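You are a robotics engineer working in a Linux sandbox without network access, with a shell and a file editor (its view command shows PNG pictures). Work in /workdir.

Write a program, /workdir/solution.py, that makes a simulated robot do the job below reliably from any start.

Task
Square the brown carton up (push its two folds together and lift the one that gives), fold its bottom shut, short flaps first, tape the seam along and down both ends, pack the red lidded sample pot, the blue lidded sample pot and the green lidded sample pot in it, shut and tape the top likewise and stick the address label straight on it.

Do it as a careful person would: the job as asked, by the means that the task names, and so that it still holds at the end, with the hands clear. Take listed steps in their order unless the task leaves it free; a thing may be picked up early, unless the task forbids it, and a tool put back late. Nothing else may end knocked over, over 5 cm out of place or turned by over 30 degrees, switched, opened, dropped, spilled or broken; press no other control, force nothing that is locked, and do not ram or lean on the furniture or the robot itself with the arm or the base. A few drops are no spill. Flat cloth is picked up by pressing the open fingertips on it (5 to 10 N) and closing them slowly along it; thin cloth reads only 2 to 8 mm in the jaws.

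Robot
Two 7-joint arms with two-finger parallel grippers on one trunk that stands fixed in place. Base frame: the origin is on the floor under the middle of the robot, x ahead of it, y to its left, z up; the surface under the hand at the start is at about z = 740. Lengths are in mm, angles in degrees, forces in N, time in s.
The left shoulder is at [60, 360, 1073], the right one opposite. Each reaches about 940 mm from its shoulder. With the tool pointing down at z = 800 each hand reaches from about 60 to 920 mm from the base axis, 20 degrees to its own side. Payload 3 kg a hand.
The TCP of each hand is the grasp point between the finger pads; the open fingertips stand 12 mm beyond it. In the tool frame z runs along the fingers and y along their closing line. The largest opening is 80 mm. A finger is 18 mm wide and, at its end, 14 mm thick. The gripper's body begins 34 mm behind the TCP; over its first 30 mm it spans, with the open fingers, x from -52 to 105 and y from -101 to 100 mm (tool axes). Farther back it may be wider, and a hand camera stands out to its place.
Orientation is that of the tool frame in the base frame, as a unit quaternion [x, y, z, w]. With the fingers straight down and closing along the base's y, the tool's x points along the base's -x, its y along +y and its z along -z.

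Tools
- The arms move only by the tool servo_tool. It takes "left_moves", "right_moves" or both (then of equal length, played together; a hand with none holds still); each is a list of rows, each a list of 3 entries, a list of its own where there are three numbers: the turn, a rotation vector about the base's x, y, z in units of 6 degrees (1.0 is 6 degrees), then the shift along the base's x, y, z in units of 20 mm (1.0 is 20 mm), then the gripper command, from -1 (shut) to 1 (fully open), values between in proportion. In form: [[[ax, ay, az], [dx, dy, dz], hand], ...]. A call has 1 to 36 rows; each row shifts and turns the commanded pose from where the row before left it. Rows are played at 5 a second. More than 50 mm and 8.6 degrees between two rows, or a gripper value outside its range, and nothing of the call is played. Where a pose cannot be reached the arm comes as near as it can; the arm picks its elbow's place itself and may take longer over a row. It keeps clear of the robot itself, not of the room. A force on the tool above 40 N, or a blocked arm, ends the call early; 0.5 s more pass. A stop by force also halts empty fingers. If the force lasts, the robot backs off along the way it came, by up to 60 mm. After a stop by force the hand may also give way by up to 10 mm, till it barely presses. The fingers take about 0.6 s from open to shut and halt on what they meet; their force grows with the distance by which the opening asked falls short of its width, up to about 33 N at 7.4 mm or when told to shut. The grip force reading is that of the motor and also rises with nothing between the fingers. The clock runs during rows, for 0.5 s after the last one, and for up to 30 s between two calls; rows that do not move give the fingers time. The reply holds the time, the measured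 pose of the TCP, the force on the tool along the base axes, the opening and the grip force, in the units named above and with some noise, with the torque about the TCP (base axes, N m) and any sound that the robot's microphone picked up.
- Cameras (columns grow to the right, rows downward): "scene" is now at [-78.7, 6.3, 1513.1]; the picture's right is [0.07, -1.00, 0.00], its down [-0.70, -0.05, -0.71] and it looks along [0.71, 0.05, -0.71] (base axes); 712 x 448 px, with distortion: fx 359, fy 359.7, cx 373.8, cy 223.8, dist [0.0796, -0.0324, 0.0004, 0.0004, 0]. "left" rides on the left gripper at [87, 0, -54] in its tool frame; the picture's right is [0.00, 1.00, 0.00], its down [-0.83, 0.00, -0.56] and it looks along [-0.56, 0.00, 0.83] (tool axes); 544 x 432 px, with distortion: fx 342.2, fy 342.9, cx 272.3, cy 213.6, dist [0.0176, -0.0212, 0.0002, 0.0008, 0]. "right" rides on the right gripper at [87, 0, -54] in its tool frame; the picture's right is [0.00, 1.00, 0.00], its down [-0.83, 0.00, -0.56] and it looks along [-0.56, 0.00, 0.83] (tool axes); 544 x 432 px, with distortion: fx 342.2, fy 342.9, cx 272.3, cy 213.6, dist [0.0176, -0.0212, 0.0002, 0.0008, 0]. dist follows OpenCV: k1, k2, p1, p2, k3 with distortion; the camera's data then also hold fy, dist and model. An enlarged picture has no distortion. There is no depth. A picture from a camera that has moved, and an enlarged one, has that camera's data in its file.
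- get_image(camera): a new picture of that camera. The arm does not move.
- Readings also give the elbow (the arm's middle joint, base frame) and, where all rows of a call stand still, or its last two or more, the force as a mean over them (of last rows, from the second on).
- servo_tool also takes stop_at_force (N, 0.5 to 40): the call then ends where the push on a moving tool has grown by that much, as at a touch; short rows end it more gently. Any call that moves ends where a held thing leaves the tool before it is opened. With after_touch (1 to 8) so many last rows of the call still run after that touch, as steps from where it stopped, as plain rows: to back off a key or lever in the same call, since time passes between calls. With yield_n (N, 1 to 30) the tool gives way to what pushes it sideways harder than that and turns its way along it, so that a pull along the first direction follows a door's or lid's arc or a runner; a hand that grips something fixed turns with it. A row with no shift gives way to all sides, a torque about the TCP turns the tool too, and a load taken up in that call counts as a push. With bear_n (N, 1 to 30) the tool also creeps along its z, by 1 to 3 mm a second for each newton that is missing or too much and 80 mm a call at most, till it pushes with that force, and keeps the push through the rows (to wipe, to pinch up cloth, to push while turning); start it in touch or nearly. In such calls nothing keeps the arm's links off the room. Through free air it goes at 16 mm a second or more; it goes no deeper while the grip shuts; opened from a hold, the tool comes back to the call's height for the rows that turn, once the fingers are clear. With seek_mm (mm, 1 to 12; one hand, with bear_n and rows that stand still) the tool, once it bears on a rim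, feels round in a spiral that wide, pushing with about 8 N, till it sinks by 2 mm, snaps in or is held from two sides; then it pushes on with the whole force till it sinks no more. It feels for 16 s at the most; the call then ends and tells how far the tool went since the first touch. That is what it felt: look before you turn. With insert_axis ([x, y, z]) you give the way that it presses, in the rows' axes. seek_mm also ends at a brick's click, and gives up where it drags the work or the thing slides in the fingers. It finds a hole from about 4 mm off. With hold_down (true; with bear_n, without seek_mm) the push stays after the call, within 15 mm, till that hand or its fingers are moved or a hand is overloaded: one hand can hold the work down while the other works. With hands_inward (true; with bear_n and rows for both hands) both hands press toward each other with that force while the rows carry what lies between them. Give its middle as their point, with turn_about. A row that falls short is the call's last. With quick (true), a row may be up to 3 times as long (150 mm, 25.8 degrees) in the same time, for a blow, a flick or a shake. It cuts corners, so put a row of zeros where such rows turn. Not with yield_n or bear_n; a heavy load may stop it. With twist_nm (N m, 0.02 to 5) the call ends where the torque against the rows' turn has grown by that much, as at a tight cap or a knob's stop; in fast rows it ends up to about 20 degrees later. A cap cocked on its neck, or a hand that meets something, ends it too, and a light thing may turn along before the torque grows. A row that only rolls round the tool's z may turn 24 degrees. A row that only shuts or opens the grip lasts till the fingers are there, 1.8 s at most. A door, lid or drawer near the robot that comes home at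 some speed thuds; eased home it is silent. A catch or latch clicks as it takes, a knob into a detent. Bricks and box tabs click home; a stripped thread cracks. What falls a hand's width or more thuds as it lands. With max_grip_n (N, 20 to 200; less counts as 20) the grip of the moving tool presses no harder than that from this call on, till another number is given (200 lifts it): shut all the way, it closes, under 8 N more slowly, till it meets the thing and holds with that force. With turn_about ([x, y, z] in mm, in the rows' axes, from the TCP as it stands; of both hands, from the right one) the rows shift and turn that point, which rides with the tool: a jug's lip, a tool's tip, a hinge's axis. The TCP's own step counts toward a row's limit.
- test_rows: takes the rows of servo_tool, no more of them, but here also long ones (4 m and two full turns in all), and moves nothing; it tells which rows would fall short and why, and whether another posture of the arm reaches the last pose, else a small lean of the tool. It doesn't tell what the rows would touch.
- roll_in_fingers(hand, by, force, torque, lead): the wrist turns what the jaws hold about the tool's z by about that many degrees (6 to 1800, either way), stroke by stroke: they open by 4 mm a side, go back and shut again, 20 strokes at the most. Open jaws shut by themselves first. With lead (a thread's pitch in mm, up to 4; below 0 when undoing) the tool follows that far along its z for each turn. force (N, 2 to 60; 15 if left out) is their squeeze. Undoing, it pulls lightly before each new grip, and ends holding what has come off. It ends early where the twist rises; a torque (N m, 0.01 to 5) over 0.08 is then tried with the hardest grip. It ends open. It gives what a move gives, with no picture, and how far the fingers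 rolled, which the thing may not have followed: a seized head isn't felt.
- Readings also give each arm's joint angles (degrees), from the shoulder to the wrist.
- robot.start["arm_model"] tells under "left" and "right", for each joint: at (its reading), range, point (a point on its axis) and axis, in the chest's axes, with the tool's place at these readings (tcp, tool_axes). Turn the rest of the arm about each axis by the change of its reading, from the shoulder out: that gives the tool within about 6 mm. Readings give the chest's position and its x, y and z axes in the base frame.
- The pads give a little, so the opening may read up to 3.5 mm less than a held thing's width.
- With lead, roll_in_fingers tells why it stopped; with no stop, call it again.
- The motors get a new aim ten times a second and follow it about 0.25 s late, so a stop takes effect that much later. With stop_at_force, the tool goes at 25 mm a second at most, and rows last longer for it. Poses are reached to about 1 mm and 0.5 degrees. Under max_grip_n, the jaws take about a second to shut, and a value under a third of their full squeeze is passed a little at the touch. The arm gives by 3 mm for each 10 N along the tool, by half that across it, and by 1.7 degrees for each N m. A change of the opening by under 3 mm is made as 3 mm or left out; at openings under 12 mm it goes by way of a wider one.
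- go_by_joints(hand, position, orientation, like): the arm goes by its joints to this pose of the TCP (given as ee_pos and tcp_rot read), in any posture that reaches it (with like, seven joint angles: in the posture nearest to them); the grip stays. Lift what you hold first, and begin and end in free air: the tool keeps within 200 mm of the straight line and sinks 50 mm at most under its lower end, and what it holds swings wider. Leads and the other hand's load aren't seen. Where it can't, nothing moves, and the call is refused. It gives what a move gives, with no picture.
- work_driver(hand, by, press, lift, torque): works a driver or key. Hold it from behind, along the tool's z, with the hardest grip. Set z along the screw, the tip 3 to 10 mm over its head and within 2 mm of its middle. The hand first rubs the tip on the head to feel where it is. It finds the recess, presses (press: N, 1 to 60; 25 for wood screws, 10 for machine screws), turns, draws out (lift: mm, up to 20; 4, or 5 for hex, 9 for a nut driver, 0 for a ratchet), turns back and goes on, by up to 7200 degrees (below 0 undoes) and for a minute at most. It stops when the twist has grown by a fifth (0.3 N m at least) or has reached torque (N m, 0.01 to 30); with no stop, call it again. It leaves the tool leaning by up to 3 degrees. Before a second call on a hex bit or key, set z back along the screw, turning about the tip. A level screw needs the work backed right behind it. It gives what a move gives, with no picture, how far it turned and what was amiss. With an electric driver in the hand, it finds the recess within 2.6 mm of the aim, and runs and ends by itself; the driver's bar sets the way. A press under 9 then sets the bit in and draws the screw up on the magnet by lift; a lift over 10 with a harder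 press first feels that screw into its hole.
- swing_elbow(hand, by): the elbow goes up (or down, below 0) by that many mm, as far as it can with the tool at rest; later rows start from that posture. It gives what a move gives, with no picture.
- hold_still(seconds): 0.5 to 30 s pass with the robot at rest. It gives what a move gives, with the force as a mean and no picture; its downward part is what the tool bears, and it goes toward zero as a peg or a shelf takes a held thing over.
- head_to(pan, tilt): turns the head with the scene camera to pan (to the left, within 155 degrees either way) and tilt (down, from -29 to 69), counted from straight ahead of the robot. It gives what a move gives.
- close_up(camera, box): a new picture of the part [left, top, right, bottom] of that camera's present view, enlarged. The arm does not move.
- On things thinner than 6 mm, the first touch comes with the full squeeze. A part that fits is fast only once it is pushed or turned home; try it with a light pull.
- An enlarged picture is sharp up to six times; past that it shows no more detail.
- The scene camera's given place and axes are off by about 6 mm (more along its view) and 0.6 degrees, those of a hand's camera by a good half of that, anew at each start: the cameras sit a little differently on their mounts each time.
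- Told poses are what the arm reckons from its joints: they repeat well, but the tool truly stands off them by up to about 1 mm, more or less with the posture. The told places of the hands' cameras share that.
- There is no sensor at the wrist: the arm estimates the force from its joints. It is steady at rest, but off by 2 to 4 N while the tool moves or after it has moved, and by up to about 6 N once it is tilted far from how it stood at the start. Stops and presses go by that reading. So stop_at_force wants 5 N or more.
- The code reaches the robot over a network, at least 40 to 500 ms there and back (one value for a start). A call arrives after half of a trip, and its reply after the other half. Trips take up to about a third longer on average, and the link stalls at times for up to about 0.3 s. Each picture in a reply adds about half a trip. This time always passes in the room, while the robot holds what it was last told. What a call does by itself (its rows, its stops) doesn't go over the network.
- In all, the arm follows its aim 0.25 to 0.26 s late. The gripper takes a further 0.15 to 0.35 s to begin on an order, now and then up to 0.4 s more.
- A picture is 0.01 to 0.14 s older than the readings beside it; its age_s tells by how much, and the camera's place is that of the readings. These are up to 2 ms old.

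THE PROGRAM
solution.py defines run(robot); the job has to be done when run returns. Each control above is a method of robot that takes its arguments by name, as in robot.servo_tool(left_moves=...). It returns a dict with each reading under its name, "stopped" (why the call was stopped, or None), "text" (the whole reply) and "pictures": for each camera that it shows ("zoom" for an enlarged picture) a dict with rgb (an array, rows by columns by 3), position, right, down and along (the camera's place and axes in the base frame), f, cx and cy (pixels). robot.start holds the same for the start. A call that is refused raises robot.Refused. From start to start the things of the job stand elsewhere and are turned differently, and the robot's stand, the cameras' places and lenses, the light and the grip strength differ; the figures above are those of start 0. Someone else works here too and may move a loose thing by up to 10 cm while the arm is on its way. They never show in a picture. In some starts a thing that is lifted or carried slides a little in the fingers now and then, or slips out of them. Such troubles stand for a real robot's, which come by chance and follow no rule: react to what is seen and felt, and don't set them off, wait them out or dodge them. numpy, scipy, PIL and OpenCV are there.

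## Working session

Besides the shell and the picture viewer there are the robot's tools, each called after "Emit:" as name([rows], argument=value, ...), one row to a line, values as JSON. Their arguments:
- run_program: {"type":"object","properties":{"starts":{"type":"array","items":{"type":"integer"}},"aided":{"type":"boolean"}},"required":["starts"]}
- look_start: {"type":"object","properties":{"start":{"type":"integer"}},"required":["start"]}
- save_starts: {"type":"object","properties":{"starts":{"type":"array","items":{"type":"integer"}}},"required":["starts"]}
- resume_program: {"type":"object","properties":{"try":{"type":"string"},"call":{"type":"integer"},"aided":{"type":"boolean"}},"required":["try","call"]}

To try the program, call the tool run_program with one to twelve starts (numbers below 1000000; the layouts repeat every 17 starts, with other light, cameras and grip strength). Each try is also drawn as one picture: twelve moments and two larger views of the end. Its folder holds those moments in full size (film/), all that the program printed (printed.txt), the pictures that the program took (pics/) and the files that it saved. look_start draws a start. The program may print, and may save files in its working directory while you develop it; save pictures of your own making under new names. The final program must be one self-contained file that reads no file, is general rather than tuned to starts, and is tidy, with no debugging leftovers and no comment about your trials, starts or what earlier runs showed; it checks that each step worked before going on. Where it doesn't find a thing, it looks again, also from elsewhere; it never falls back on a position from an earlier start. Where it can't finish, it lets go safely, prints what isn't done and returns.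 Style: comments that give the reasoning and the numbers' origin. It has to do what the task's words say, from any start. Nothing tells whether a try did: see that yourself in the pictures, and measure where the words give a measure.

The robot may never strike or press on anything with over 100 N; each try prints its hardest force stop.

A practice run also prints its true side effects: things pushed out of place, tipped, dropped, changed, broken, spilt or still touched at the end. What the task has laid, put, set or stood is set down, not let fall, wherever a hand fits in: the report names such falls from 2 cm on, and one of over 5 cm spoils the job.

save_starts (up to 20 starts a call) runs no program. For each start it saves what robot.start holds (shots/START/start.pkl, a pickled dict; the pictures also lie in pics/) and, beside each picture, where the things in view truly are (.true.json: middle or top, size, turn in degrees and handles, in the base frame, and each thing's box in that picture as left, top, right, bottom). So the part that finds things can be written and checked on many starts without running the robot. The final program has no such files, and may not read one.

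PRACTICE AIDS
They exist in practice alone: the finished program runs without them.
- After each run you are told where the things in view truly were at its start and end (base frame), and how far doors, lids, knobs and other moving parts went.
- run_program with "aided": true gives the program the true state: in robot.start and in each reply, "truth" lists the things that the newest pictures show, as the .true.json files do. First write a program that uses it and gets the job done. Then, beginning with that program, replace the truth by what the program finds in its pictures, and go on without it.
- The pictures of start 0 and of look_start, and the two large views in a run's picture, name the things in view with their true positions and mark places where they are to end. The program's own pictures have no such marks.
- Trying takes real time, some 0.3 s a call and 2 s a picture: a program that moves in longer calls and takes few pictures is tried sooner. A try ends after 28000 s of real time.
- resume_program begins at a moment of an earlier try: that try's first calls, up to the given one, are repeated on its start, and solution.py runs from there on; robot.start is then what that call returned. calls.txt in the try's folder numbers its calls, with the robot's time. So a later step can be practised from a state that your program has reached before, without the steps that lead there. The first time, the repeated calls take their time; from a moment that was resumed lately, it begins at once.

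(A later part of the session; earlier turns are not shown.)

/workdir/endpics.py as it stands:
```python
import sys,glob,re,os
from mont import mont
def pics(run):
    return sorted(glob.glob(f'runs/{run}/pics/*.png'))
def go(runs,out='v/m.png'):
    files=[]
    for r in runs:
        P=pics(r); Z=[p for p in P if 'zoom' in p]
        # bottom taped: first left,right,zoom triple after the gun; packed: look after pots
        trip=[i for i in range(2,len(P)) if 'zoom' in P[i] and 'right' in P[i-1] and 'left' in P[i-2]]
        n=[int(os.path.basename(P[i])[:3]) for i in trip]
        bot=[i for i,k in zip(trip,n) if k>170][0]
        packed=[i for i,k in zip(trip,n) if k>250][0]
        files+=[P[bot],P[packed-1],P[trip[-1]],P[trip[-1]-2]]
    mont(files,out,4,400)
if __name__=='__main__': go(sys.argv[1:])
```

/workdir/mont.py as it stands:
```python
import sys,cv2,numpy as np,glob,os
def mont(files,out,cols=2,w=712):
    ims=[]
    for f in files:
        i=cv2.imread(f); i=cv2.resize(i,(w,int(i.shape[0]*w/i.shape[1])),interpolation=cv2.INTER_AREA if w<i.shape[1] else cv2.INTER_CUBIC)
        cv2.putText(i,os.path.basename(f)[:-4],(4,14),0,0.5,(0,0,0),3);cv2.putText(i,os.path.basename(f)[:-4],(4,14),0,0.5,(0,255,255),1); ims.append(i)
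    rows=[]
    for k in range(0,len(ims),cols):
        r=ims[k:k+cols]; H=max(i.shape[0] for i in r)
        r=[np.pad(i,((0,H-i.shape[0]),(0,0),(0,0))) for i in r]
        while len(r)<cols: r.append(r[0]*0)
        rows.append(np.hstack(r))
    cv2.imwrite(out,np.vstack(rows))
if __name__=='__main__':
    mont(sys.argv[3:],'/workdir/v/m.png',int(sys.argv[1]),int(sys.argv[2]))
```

Emit:
run_program(starts=[62,68,69,70,71,73])

```text
start 62: the program ran to its end; ended at 952 s after 403 calls; force stops 1, the hardest at 40 N; side effects: none; picture: runs/123_start62/film.png
truly, at the start (base frame, mm): brown carton middle [705.0, 62.0, 742.0], turned -96.0 degrees; red lidded sample pot middle [589.0, -216.0, 770.0], turned -93.0 degrees; brown carton inside top [656.0, 66.0, 813.0], turned -96.0 degrees; blue lidded sample pot middle [669.0, -221.0, 770.0], turned -93.0 degrees; green lidded sample pot middle [749.0, -225.0, 770.0], turned -93.0 degrees; address label middle [675.0, 279.0, 823.0], turned -78.0 degrees; brown carton left bottom flap middle [621.0, 100.0, 748.0], turned to 0.0 degrees (shut 90.0, open 0.0); label feeder middle [707.0, 286.0, 785.0], turned -78.0 degrees; brown carton right bottom flap middle [602.0, -99.0, 744.0], turned to -0.0 degrees (shut 90.0, open 0.0); brown carton front bottom flap middle [614.0, 70.0, 742.0], turned to 0.0 degrees (shut 90.0, open 0.0); brown carton back bottom flap middle [601.0, -69.0, 751.0], turned to 0.0 degrees (shut 90.0, open 0.0); brown carton left wall middle [708.0, 92.0, 748.0], turned to 2.0 degrees (shut 90.0, open 0.0); red tape gun middle [700.0, -347.0, 777.0], turned -3.0 degrees; sample board middle [709.0, -308.0, 744.0], turned -93.0 degrees; label board middle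 [691.0, 282.0, 744.0], turned -78.0 degrees; brown carton right wall middle [689.0, -108.0, 744.0], turned to 2.0 degrees (shut 90.0, open 0.0)
truly, at the end (base frame, mm): brown carton middle [656.0, -69.0, 797.0], turned 175.0 degrees; address label middle [658.0, 32.0, 855.0], turned -96.0 degrees; red tape gun middle [689.0, -356.0, 777.0], turned 1.0 degrees; label feeder middle [707.0, 286.0, 785.0], turned -78.0 degrees; sample board middle [710.0, -309.0, 744.0], turned -93.0 degrees; label board middle [691.0, 282.0, 744.0], turned -78.0 degrees; brown carton front top flap middle [659.0, -34.0, 853.0], turned to 90.2 degrees (shut 90.0, open 0.0); brown carton right top flap middle [594.0, 10.0, 849.0], turned to 89.9 degrees (shut 90.0, open 0.0); brown carton back top flap middle [660.0, 39.0, 853.0], turned to 90.2 degrees (shut 90.0, open 0.0); brown carton back wall middle [663.0, 74.0, 797.0], turned to 92.8 degrees (shut 90.0, open 0.0); brown carton left top flap middle [725.0, -5.0, 849.0], turned to 89.9 degrees (shut 90.0, open 0.0); brown carton right wall middle [558.0, 12.0, 797.0], turned to 87.2 degrees (shut 90.0, open 0.0)
truly, parts that move: brown carton left bottom flap turns from 90 (shut) to 0 (open) degrees: 0 at the start, 0 to 172 on the way, 89.7 at the end; brown carton right bottom flap turns from 90 (shut) to 0 (open) degrees: -0 at the start, -0 to 172 on the way, 89.7 at the end; brown carton front bottom flap turns from 90 (shut) to 0 (open) degrees: 0 at the start, 0 to 90.4 on the way, 90 at the end; brown carton back bottom flap turns from 90 (shut) to 0 (open) degrees: 0 at the start, 0 to 90.4 on the way, 90 at the end; brown carton left wall turns from 90 (shut) to 0 (open) degrees: 2 at the start, 2 to 135 on the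 way, 87.2 at the end; brown carton right wall turns from 90 (shut) to 0 (open) degrees: 2 at the start, 2 to 135 on the way, 87.2 at the end; brown carton back wall turns from 90 (shut) to 0 (open) degrees: 178 at the start, 45 to 178 on the way, 92.8 at the end; brown carton right top flap turns from 90 (shut) to 0 (open) degrees: -0 at the start, -110.8 to 135.9 on the way, 89.9 at the end
Trying again: stopped in row 1 (right hand): the force on the tool passed its limit at 40 N (the readings are from after the stop); the commanded pose is now the measured one.
The tape lies within 1 mm of the seam.
The tape lies within 0 mm of the seam.
The label lies 0 degrees off the line of the carton.
Done.

start 68: the program ran to its end; ended at 836 s after 379 calls; force stops 0; side effects: none; picture: runs/123_start68/film.png
truly, at the start (base frame, mm): brown carton middle [676.0, 52.0, 742.0], turned -86.0 degrees; red lidded sample pot middle [581.0, -239.0, 770.0], turned -89.0 degrees; brown carton inside top [626.0, 49.0, 813.0], turned -86.0 degrees; blue lidded sample pot middle [661.0, -238.0, 770.0], turned -89.0 degrees; green lidded sample pot middle [741.0, -236.0, 770.0], turned -89.0 degrees; address label middle [678.0, 265.0, 823.0], turned -79.0 degrees; label feeder middle [711.0, 271.0, 785.0], turned -79.0 degrees; label board middle [695.0, 268.0, 744.0], turned -79.0 degrees; brown carton left wall middle [674.0, 82.0, 748.0], turned to 2.0 degrees (shut 90.0, open 0.0); brown carton left bottom flap middle [587.0, 77.0, 748.0], turned to 0.0 degrees (shut 90.0, open 0.0); brown carton left top flap middle [761.0, 88.0, 748.0], turned to 0.0 degrees (shut 90.0, open 0.0); brown carton front bottom flap middle [585.0, 46.0, 742.0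], turned to 0.0 degrees (shut 90.0, open 0.0); brown carton front top flap middle [767.0, 59.0, 742.0], turned to 0.0 degrees (shut 90.0, open 0.0); brown carton right bottom flap middle [600.0, -123.0, 744.0], turned to -0.0 degrees (shut 90.0, open 0.0); red tape gun middle [701.0, -362.0, 777.0], turned 1.0 degrees; sample board middle [708.0, -322.0, 745.0], turned -89.0 degrees
truly, at the end (base frame, mm): brown carton middle [662.0, -92.0, 797.0], turned 179.0 degrees; address label middle [657.0, 10.0, 855.0], turned -91.0 degrees; red tape gun middle [696.0, -357.0, 777.0], turned 1.0 degrees; label feeder middle [711.0, 271.0, 785.0], turned -79.0 degrees; sample board middle [708.0, -322.0, 744.0], turned -89.0 degrees; brown carton front top flap middle [663.0, -56.0, 853.0], turned to 90.2 degrees (shut 90.0, open 0.0); label board middle [695.0, 268.0, 744.0], turned -79.0 degrees; brown carton right top flap middle [594.0, -18.0, 849.0], turned to 89.9 degrees (shut 90.0, open 0.0); brown carton left top flap middle [726.0, -23.0, 849.0], turned to 89.9 degrees (shut 90.0, open 0.0); brown carton right wall middle [558.0, -19.0, 797.0], turned to 87.2 degrees (shut 90.0, open 0.0); brown carton back top flap middle [657.0, 16.0, 853.0], turned to 90.2 degrees (shut 90.0, open 0.0); brown carton back wall middle [658.0, 52.0, 797.0], turned to 92.8 degrees (shut 90.0, open 0.0)
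truly, parts that move: brown carton left wall turns from 90 (shut) to 0 (open) degrees: 2 at the start, 2 to 135 on the way, 87.2 at the end; brown carton left bottom flap turns from 90 (shut) to 0 (open) degrees: 0 at the start, 0 to 172 on the way, 89.7 at the end; brown carton left top flap turns from 90 (shut) to 0 (open) degrees: 0 at the start, -104.3 to 132.1 on the way, 89.9 at the end; brown carton front bottom flap turns from 90 (shut) to 0 (open) degrees: 0 at the start, -0.1 to 90.3 on the way, 90 at the end; brown carton front top flap turns from 90 (shut) to 0 (open) degrees: 0 at the start, -122.9 to 90.3 on the way, 90.2 at the end; brown carton right bottom flap turns from 90 (shut) to 0 (open) degrees: -0 at the start, -0 to 172 on the way, 89.7 at the end; brown carton back bottom flap turns from 90 (shut) to 0 (open) degrees: 0 at the start, 0 to 90.4 on the way, 90 at the end; brown carton right wall turns from 90 (shut) to 0 (open) degrees: 2 at the start, 2 to 135 on the way, 87.2 at the end
The tape lies within 0 mm of the seam.
The tape lies within 0 mm of the seam.
The label lies 0 degrees off the line of the carton.
Done.

start 69: the program ran to its end; ended at 853 s after 389 calls; force stops 0; side effects: none; picture: runs/123_start69/film.png
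truly, at the start (base frame, mm): brown carton middle [714.0, 65.0, 742.0], turned -94.0 degrees; red lidded sample pot middle [594.0, -214.0, 770.0], turned -96.0 degrees; brown carton inside top [665.0, 68.0, 813.0], turned -94.0 degrees; blue lidded sample pot middle [673.0, -222.0, 770.0], turned -96.0 degrees; green lidded sample pot middle [752.0, -230.0, 770.0], turned -96.0 degrees; address label middle [689.0, 310.0, 823.0], turned -83.0 degrees; brown carton left bottom flap middle [629.0, 101.0, 748.0], turned to 0.0 degrees (shut 90.0, open 0.0); brown carton front bottom flap middle [623.0, 71.0, 742.0], turned to 0.0 degrees (shut 90.0, open 0.0); label feeder middle [722.0, 314.0, 785.0], turned -83.0 degrees; brown carton left wall middle [716.0, 95.0, 748.0], turned to 2.0 degrees (shut 90.0, open 0.0); red tape gun middle [698.0, -350.0, 777.0], turned -6.0 degrees; label board middle [706.0, 312.0, 744.0], turned -83.0 degrees; sample board middle [709.0, -311.0, 744.0], turned -96.0 degrees; brown carton right bottom flap middle [615.0, -99.0, 744.0], turned to -0.0 degrees (shut 90.0, open 0.0); brown carton back bottom flap middle [613.0, -68.0, 751.0], turned to 0.0 degrees (shut 90.0, open 0.0); brown carton right wall middle [702.0, -105.0, 744.0], turned to 2.0 degrees (shut 90.0, open 0.0)
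truly, at the end (base frame, mm): brown carton middle [656.0, -62.0, 797.0], turned 175.0 degrees; address label middle [660.0, 38.0, 855.0], turned -96.0 degrees; label feeder middle [722.0, 314.0, 785.0], turned -83.0 degrees; red tape gun middle [698.0, -352.0, 777.0], turned -7.0 degrees; sample board middle [710.0, -312.0, 744.0], turned -96.0 degrees; label board middle [706.0, 312.0, 744.0], turned -83.0 degrees; brown carton front top flap middle [659.0, -26.0, 853.0], turned to 90.2 degrees (shut 90.0, open 0.0); brown carton back top flap middle [659.0, 46.0, 853.0], turned to 90.2 degrees (shut 90.0, open 0.0); brown carton right top flap middle [593.0, 18.0, 849.0], turned to 89.9 degrees (shut 90.0, open 0.0); brown carton back wall middle [663.0, 82.0, 797.0], turned to 92.8 degrees (shut 90.0, open 0.0); brown carton left top flap middle [725.0, 2.0, 849.0], turned to 89.9 degrees (shut 90.0, open 0.0)
truly, parts that move: brown carton left bottom flap turns from 90 (shut) to 0 (open) degrees: 0 at the start, 0 to 172 on the way, 89.7 at the end; brown carton front bottom flap turns from 90 (shut) to 0 (open) degrees: 0 at the start, -0.2 to 90.4 on the way, 90 at the end; brown carton left wall turns from 90 (shut) to 0 (open) degrees: 2 at the start, 2 to 135 on the way, 87.2 at the end; brown carton right bottom flap turns from 90 (shut) to 0 (open) degrees: -0 at the start, -0 to 172 on the way, 89.7 at the end; brown carton back bottom flap turns from 90 (shut) to 0 (open) degrees: 0 at the start, 0 to 90.4 on the way, 90 at the end; brown carton right wall turns from 90 (shut) to 0 (open) degrees: 2 at the start, 2 to 135 on the way, 87.2 at the end; brown carton back wall turns from 90 (shut) to 0 (open) degrees: 178 at the start, 45 to 178 on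 the way, 92.8 at the end; brown carton right top flap turns from 90 (shut) to 0 (open) degrees: -0 at the start, -111.1 to 135.5 on the way, 89.9 at the end
The tape lies within 1 mm of the seam.
The tape lies within 1 mm of the seam.
The label lies 0 degrees off the line of the carton.
Done.

start 70: the program ran to its end; ended at 981 s after 370 calls; force stops 0; side effects: none; picture: runs/123_start70/film.png
truly, at the start (base frame, mm): brown carton middle [674.0, 77.0, 742.0], turned -83.0 degrees; red lidded sample pot middle [582.0, -216.0, 770.0], turned -93.0 degrees; brown carton inside top [624.0, 71.0, 813.0], turned -83.0 degrees; blue lidded sample pot middle [662.0, -220.0, 770.0], turned -93.0 degrees; green lidded sample pot middle [741.0, -224.0, 770.0], turned -93.0 degrees; address label middle [712.0, 337.0, 823.0], turned -101.0 degrees; label feeder middle [745.0, 331.0, 785.0], turned -101.0 degrees; brown carton right bottom flap middle [607.0, -102.0, 744.0], turned to -0.0 degrees (shut 90.0, open 0.0); brown carton back bottom flap middle [600.0, -73.0, 751.0], turned to 0.0 degrees (shut 90.0, open 0.0); red tape gun middle [694.0, -347.0, 777.0], turned -3.0 degrees; sample board middle [703.0, -308.0, 744.0], turned -93.0 degrees; label board middle [729.0, 334.0, 744.0], turned -101.0 degrees; brown carton left bottom flap middle [583.0, 97.0, 748.0], turned to 0.0 degrees (shut 90.0, open 0.0); brown carton left wall middle [670.0, 107.0, 748.0], turned to 2.0 degrees (shut 90.0, open 0.0); brown carton front bottom flap middle [583.0, 66.0, 742.0], turned to 0.0 degrees (shut 90.0, open 0.0); brown carton right wall middle [694.0, -92.0, 744.0], turned to 2.0 degrees (shut 90.0, open 0.0)
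truly, at the end (base frame, mm): brown carton middle [659.0, -67.0, 797.0], turned 178.0 degrees; address label middle [655.0, 35.0, 855.0], turned -92.0 degrees; red tape gun middle [702.0, -348.0, 778.0], turned -4.0 degrees; label feeder middle [744.0, 331.0, 785.0], turned -101.0 degrees; sample board middle [702.0, -308.0, 745.0], turned -93.0 degrees; label board middle [729.0, 334.0, 744.0], turned -101.0 degrees; brown carton front top flap middle [660.0, -31.0, 853.0], turned to 90.2 degrees (shut 90.0, open 0.0); brown carton right top flap middle [592.0, 9.0, 849.0], turned to 89.9 degrees (shut 90.0, open 0.0); brown carton back top flap middle [656.0, 41.0, 853.0], turned to 90.2 degrees (shut 90.0, open 0.0); brown carton back wall middle [658.0, 77.0, 797.0], turned to 92.8 degrees (shut 90.0, open 0.0); brown carton left top flap middle [724.0, 1.0, 849.0], turned to 89.9 degrees (shut 90.0, open 0.0); brown carton right wall middle [556.0, 9.0, 797.0], turned to 87.2 degrees (shut 90.0, open 0.0)
truly, parts that move: brown carton right bottom flap turns from 90 (shut) to 0 (open) degrees: -0 at the start, -0 to 172 on the way, 89.7 at the end; brown carton back bottom flap turns from 90 (shut) to 0 (open) degrees: 0 at the start, 0 to 90.4 on the way, 90 at the end; brown carton left bottom flap turns from 90 (shut) to 0 (open) degrees: 0 at the start, 0 to 172 on the way, 89.7 at the end; brown carton left wall turns from 90 (shut) to 0 (open) degrees: 2 at the start, 2 to 135 on the way, 87.2 at the end; brown carton front bottom flap turns from 90 (shut) to 0 (open) degrees: 0 at the start, -0.3 to 90.4 on the way, 90 at the end; brown carton right wall turns from 90 (shut) to 0 (open) degrees: 2 at the start, 2 to 135 on the way, 87.2 at the end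; brown carton back wall turns from 90 (shut) to 0 (open) degrees: 178 at the start, 45 to 178 on the way, 92.8 at the end; brown carton left top flap turns from 90 (shut) to 0 (open) degrees: 0 at the start, -107.1 to 137.1 on the way, 89.9 at the end
The tape lies within 0 mm of the seam.
The tape lies within 0 mm of the seam.
The label lies 0 degrees off the line of the carton.
Done.

start 71: the program ran to its end; ended at 940 s after 366 calls; force stops 0; side effects: none; picture: runs/123_start71/film.png
truly, at the start (base frame, mm): brown carton middle [703.0, 80.0, 742.0], turned -97.0 degrees; red lidded sample pot middle [573.0, -248.0, 769.0], turned -90.0 degrees; brown carton inside top [654.0, 86.0, 813.0], turned -97.0 degrees; blue lidded sample pot middle [653.0, -249.0, 769.0], turned -90.0 degrees; green lidded sample pot middle [733.0, -249.0, 769.0], turned -90.0 degrees; address label middle [633.0, 302.0, 823.0], turned -87.0 degrees; label feeder middle [666.0, 304.0, 785.0], turned -87.0 degrees; brown carton left bottom flap middle [620.0, 121.0, 748.0], turned to 0.0 degrees (shut 90.0, open 0.0); brown carton front bottom flap middle [612.0, 92.0, 742.0], turned to 0.0 degrees (shut 90.0, open 0.0); label board middle [650.0, 303.0, 744.0], turned -87.0 degrees; red tape gun middle [691.0, -373.0, 777.0], turned 0.0 degrees; sample board middle [698.0, -334.0, 744.0], turned -90.0 degrees; brown carton left wall middle [707.0, 110.0, 748.0], turned to 2.0 degrees (shut 90.0, open 0.0); brown carton back bottom flap middle [594.0, -47.0, 751.0], turned to 0.0 degrees (shut 90.0, open 0.0); brown carton right bottom flap middle [594.0, -78.0, 744.0], turned to -0.0 degrees (shut 90.0, open 0.0); brown carton right wall middle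 [681.0, -89.0, 744.0], turned to 2.0 degrees (shut 90.0, open 0.0)
truly, at the end (base frame, mm): brown carton middle [661.0, -100.0, 797.0], turned 179.0 degrees; address label middle [657.0, 2.0, 855.0], turned -91.0 degrees; label feeder middle [666.0, 304.0, 785.0], turned -87.0 degrees; red tape gun middle [683.0, -368.0, 777.0], turned -1.0 degrees; label board middle [650.0, 303.0, 744.0], turned -87.0 degrees; sample board middle [698.0, -334.0, 744.0], turned -90.0 degrees; brown carton front top flap middle [662.0, -65.0, 853.0], turned to 90.2 degrees (shut 90.0, open 0.0); brown carton right top flap middle [593.0, -26.0, 849.0], turned to 89.9 degrees (shut 90.0, open 0.0); brown carton left top flap middle [725.0, -31.0, 849.0], turned to 89.9 degrees (shut 90.0, open 0.0); brown carton right wall middle [557.0, -27.0, 797.0], turned to 87.2 degrees (shut 90.0, open 0.0); brown carton back top flap middle [656.0, 7.0, 853.0], turned to 90.2 degrees (shut 90.0, open 0.0); brown carton back wall middle [657.0, 43.0, 797.0], turned to 92.8 degrees (shut 90.0, open 0.0)
truly, parts that move: brown carton left bottom flap turns from 90 (shut) to 0 (open) degrees: 0 at the start, 0 to 172 on the way, 89.7 at the end; brown carton front bottom flap turns from 90 (shut) to 0 (open) degrees: 0 at the start, -0.1 to 90.4 on the way, 90 at the end; brown carton left wall turns from 90 (shut) to 0 (open) degrees: 2 at the start, 2 to 135 on the way, 87.2 at the end; brown carton back bottom flap turns from 90 (shut) to 0 (open) degrees: 0 at the start, 0 to 90.4 on the way, 90 at the end; brown carton right bottom flap turns from 90 (shut) to 0 (open) degrees: -0 at the start, -0 to 172 on the way, 89.7 at the end; brown carton right wall turns from 90 (shut) to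 0 (open) degrees: 2 at the start, 2 to 135 on the way, 87.2 at the end; brown carton back wall turns from 90 (shut) to 0 (open) degrees: 178 at the start, 45 to 178 on the way, 92.8 at the end; brown carton right top flap turns from 90 (shut) to 0 (open) degrees: -0 at the start, -111.7 to 135.3 on the way, 89.9 at the end
The tape lies within 0 mm of the seam.
The tape lies within 1 mm of the seam.
The label lies 0 degrees off the line of the carton.
Done.

start 73: the program ran to its end; ended at 875 s after 378 calls; force stops 0; side effects: none; picture: runs/123_start73/film.png
truly, at the start (base frame, mm): brown carton middle [716.0, 56.0, 742.0], turned -89.0 degrees; red lidded sample pot middle [574.0, -235.0, 770.0], turned -88.0 degrees; brown carton inside top [667.0, 55.0, 813.0], turned -89.0 degrees; blue lidded sample pot middle [653.0, -232.0, 770.0], turned -88.0 degrees; green lidded sample pot middle [733.0, -229.0, 770.0], turned -88.0 degrees; address label middle [649.0, 270.0, 823.0], turned -73.0 degrees; label feeder middle [681.0, 279.0, 785.0], turned -73.0 degrees; brown carton left bottom flap middle [629.0, 84.0, 748.0], turned to 0.0 degrees (shut 90.0, open 0.0); brown carton front bottom flap middle [625.0, 54.0, 742.0], turned to 0.0 degrees (shut 90.0, open 0.0); brown carton back bottom flap middle [627.0, -86.0, 751.0], turned to 0.0 degrees (shut 90.0, open 0.0); label board middle [665.0, 275.0, 744.0], turned -73.0 degrees; brown carton left wall middle [716.0, 86.0, 748.0], turned to 2.0 degrees (shut 90.0, open 0.0); red tape gun middle [696.0, -355.0, 777.0], turned 2.0 degrees; sample board middle [702.0, -315.0, 744.0], turned -88.0 degrees; brown carton back wall middle [718.0, -84.0, 751.0], turned to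 178.0 degrees (shut 90.0, open 0.0); brown carton left top flap middle [804.0, 87.0, 748.0], turned to 0.0 degrees (shut 90.0, open 0.0)
truly, at the end (base frame, mm): brown carton middle [659.0, -82.0, 797.0], turned 177.0 degrees; address label middle [657.0, 22.0, 855.0], turned -93.0 degrees; label feeder middle [681.0, 279.0, 785.0], turned -73.0 degrees; red tape gun middle [692.0, -353.0, 777.0], turned 2.0 degrees; sample board middle [702.0, -316.0, 744.0], turned -88.0 degrees; label board middle [666.0, 275.0, 744.0], turned -73.0 degrees; brown carton front top flap middle [661.0, -46.0, 853.0], turned to 90.2 degrees (shut 90.0, open 0.0); brown carton right top flap middle [594.0, -5.0, 849.0], turned to 89.9 degrees (shut 90.0, open 0.0); brown carton left top flap middle [726.0, -15.0, 849.0], turned to 89.9 degrees (shut 90.0, open 0.0); brown carton back top flap middle [658.0, 26.0, 853.0], turned to 90.2 degrees (shut 90.0, open 0.0); brown carton right wall middle [558.0, -5.0, 797.0], turned to 87.2 degrees (shut 90.0, open 0.0); brown carton back wall middle [660.0, 62.0, 797.0], turned to 92.8 degrees (shut 90.0, open 0.0)
truly, parts that move: brown carton left bottom flap turns from 90 (shut) to 0 (open) degrees: 0 at the start, 0 to 172 on the way, 89.7 at the end; brown carton front bottom flap turns from 90 (shut) to 0 (open) degrees: 0 at the start, -0.2 to 90.4 on the way, 90 at the end; brown carton back bottom flap turns from 90 (shut) to 0 (open) degrees: 0 at the start, 0 to 90.4 on the way, 90 at the end; brown carton left wall turns from 90 (shut) to 0 (open) degrees: 2 at the start, 2 to 135 on the way, 87.2 at the end; brown carton back wall turns from 90 (shut) to 0 (open) degrees: 178 at the start, 45 to 178 on the way, 92.8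 at the end; brown carton left top flap turns from 90 (shut) to 0 (open) degrees: 0 at the start, -106.3 to 132.8 on the way, 89.9 at the end; brown carton right bottom flap turns from 90 (shut) to 0 (open) degrees: -0 at the start, -0 to 172 on the way, 89.7 at the end; brown carton right wall turns from 90 (shut) to 0 (open) degrees: 2 at the start, 2 to 135 on the way, 87.2 at the end
The tape lies within 1 mm of the seam.
Trying again: the red pot is not in the hand.
The tape lies within 1 mm of the seam.
The label lies 0 degrees off the line of the carton.
Done.
```

```bash
cd /workdir && cmp solution.py solution_v4.py && echo same && wc -l solution.py && python3 endpics.py 123_start68 123_start69 123_start70 123_start71; grep -n -i -B3 -A3 "stopped\|stop" runs/123_start62/calls.txt | head -80; cat runs/123_start62/printed.txt
```

```text
same
1674 solution.py
Trying again: stopped in row 1 (right hand): the force on the tool passed its limit at 40 N (the readings are from after the stop); the commanded pose is now the measured one.
The tape lies within 1 mm of the seam.
The tape lies within 0 mm of the seam.
The label lies 0 degrees off the line of the carton.
Done.
```

View /workdir/v/m.png

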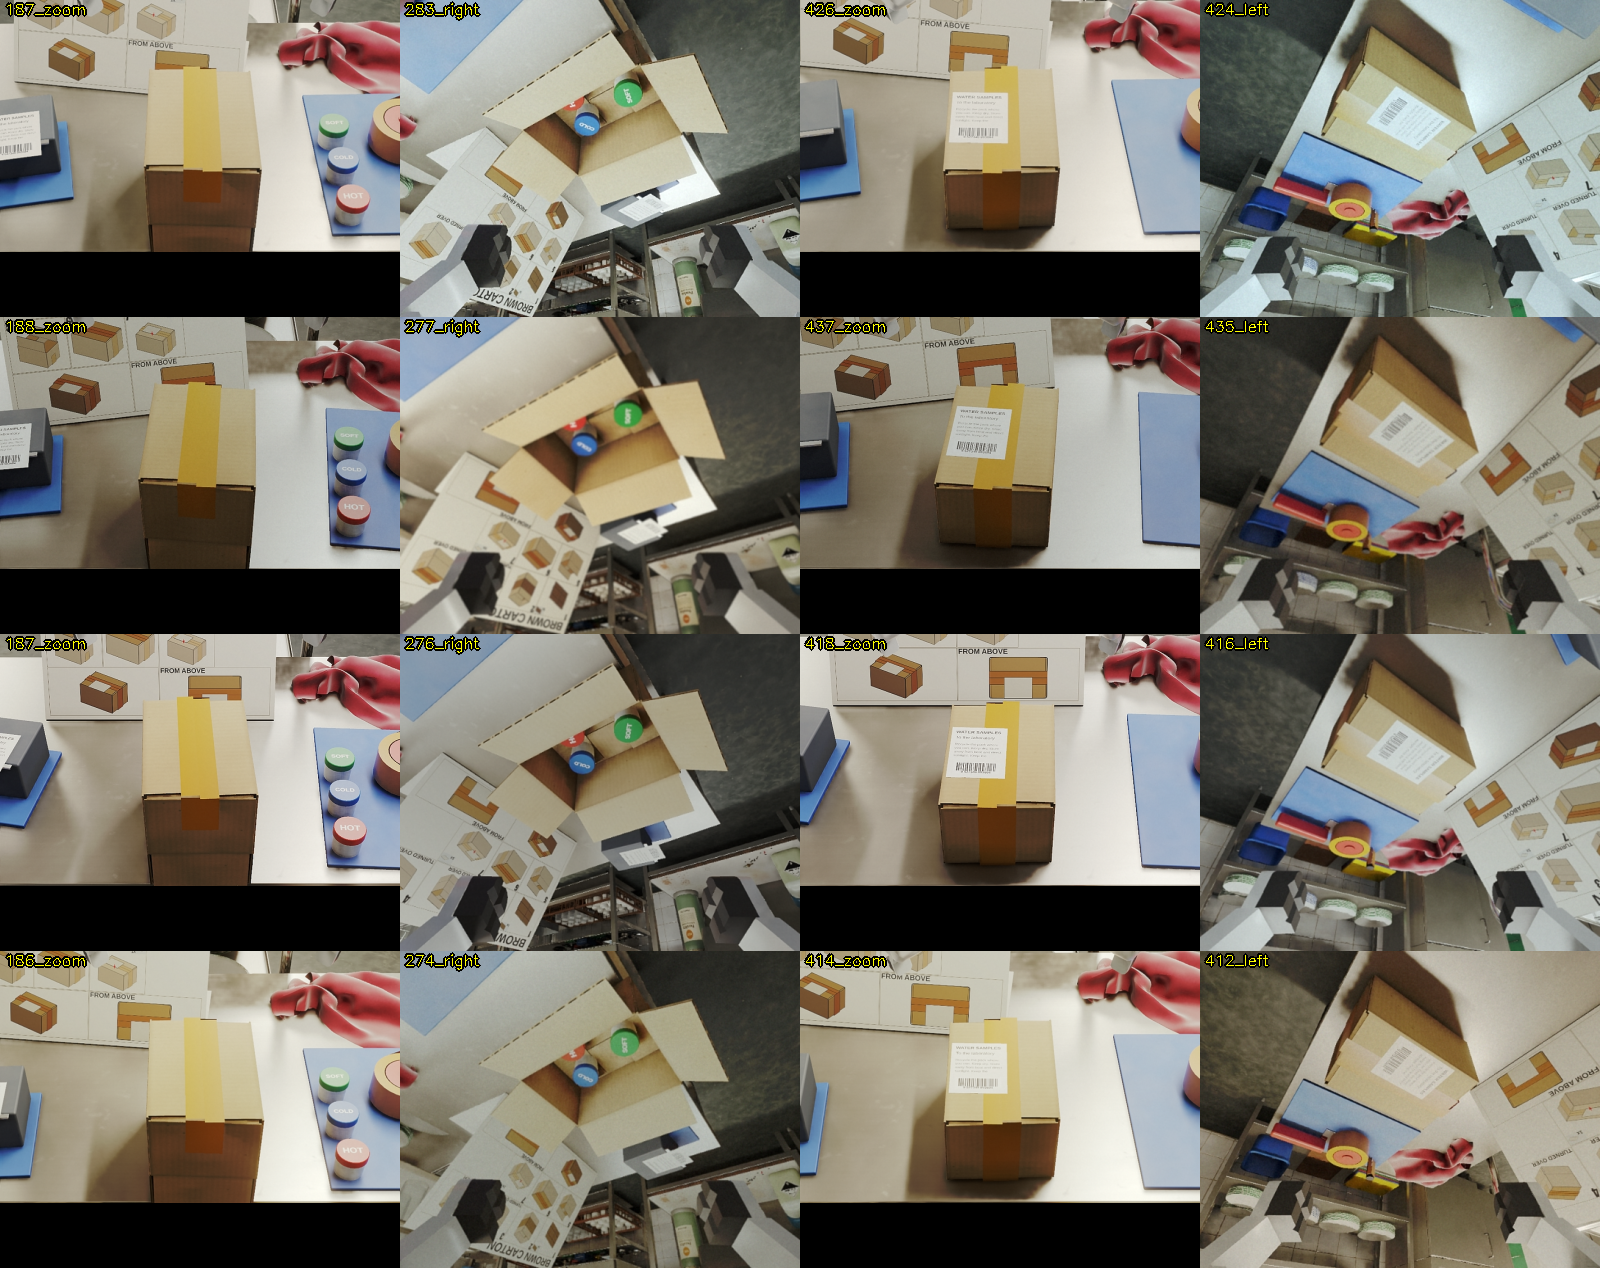

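```bash
cd /workdir && head -150 runs/123_start62/calls.txt | cut -c1-160; ls runs/123_start62 runs/123_start62/pics | head -80
```

```text
1 1.1 s head_to
2 3.4 s servo_tool
3 3.6 s get_image
4 4.0 s get_image
5 4.2 s get_image
6 4.5 s close_up
7 14.5 s servo_tool
8 14.7 s get_image
9 15.0 s get_image
10 17.3 s servo_tool
11 17.5 s get_image
12 17.8 s get_image
13 19.9 s servo_tool
14 20.1 s get_image
15 20.4 s get_image
16 20.7 s close_up
17 34.3 s servo_tool
18 36.0 s servo_tool
19 36.1 s get_image
20 36.4 s get_image
21 36.7 s close_up
22 41.3 s servo_tool
23 43.4 s servo_tool
24 47.9 s servo_tool
25 48.0 s get_image
26 48.3 s get_image
27 48.6 s close_up
28 54.3 s go_by_joints
29 56.3 s go_by_joints
30 62.1 s servo_tool
31 63.6 s servo_tool
32 65.5 s servo_tool
33 66.6 s servo_tool
34 67.5 s servo_tool
35 73.2 s servo_tool
36 76.8 s servo_tool
37 80.1 s servo_tool
38 81.4 s servo_tool
39 83.3 s servo_tool
40 87.8 s servo_tool
41 87.9 s get_image
42 88.2 s get_image
43 88.5 s close_up
44 96.5 s go_by_joints
45 98.3 s go_by_joints
46 100.7 s servo_tool
47 102.7 s servo_tool
48 104.2 s servo_tool
49 108.5 s servo_tool
50 110.0 s servo_tool
51 111.5 s servo_tool
52 112.5 s servo_tool
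53 115.4 s servo_tool
54 119.2 s servo_tool
55 123.9 s servo_tool
56 127.6 s servo_tool
57 129.3 s servo_tool
58 130.5 s servo_tool
59 132.9 s servo_tool
60 133.1 s get_image
61 133.4 s get_image
62 133.7 s close_up
63 141.7 s go_by_joints
64 147.2 s servo_tool
65 149.4 s servo_tool
66 151.7 s servo_tool
67 157.2 s servo_tool
68 159.4 s servo_tool
69 161.3 s servo_tool
70 166.4 s servo_tool
71 166.6 s get_image
72 166.9 s get_image
73 167.2 s close_up
74 172.2 s servo_tool
75 175.2 s servo_tool
76 178.5 s servo_tool
77 182.2 s servo_tool
78 183.3 s servo_tool
79 185.6 s servo_tool
80 185.7 s get_image
81 186.0 s get_image
82 186.3 s close_up
83 195.4 s servo_tool
84 201.5 s servo_tool
85 202.8 s servo_tool
86 204.4 s servo_tool
87 209.3 s servo_tool
88 210.6 s servo_tool
89 212.3 s servo_tool
90 214.6 s servo_tool
91 214.7 s get_image
92 215.0 s get_image
93 215.3 s close_up
94 219.6 s go_by_joints
95 222.0 s servo_tool
96 223.5 s servo_tool
97 228.2 s servo_tool
98 229.0 s servo_tool
99 230.9 s servo_tool
100 232.8 s servo_tool
101 233.0 s get_image
102 233.3 s close_up
103 235.5 s servo_tool
104 235.6 s get_image
105 243.6 s servo_tool
106 244.9 s servo_tool
107 248.8 s servo_tool
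108 250.6 s servo_tool
109 252.1 s servo_tool
110 254.3 s servo_tool
111 254.5 s get_image
112 254.7 s close_up
113 257.0 s servo_tool
114 257.2 s get_image
115 267.1 s servo_tool
116 269.1 s servo_tool
117 269.2 s get_image
118 271.1 s servo_tool
119 271.2 s get_image
120 273.7 s servo_tool
121 275.0 s servo_tool
122 279.0 s servo_tool
123 281.5 s servo_tool
124 281.6 s get_image
125 281.9 s get_image
126 282.2 s close_up
127 302.3 s servo_tool
128 303.4 s servo_tool
129 305.8 s servo_tool
130 306.7 s servo_tool
131 308.6 s servo_tool
132 310.5 s servo_tool
133 310.7 s get_image
134 311.0 s close_up
135 313.3 s servo_tool
136 313.5 s get_image
137 321.4 s servo_tool
138 322.7 s servo_tool
139 326.6 s servo_tool
140 329.2 s servo_tool
141 330.5 s servo_tool
142 332.7 s servo_tool
143 332.9 s get_image
144 333.2 s close_up
145 335.4 s servo_tool
146 335.6 s get_image
147 345.5 s servo_tool
148 347.4 s go_by_joints
149 349.3 s servo_tool
150 349.5 s get_image
runs/123_start62:
calls.txt
film
film.png
pics
printed.txt
solution.py

runs/123_start62/pics:
000_left.json
000_left.png
000_right.json
000_right.png
000_scene.json
000_scene.png
003_left.json
003_left.png
004_right.json
004_right.png
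005_scene.json
005_scene.png
006_zoom.json
006_zoom.png
009_left.json
009_left.png
010_right.json
010_right.png
012_left.json
012_left.png
013_right.json
013_right.png
016_left.json
016_left.png
017_right.json
017_right.png
018_zoom.json
018_zoom.png
022_left.json
022_left.png
023_right.json
023_right.png
024_zoom.json
024_zoom.png
030_left.json
030_left.png
031_right.json
031_right.png
032_zoom.json
032_zoom.png
052_left.json
052_left.png
053_right.json
053_right.png
054_zoom.json
054_zoom.png
077_left.json
077_left.png
078_right.json
078_right.png
079_zoom.json
079_zoom.png
091_left.json
091_left.png
092_right.json
092_right.png
093_zoom.json
093_zoom.png
102_left.json
102_left.png
103_right.json
103_right.png
104_zoom.json
104_zoom.png
115_left.json
115_left.png
116_right.json
116_right.png
117_zoom.json
117_zoom.png
126_left.json
```

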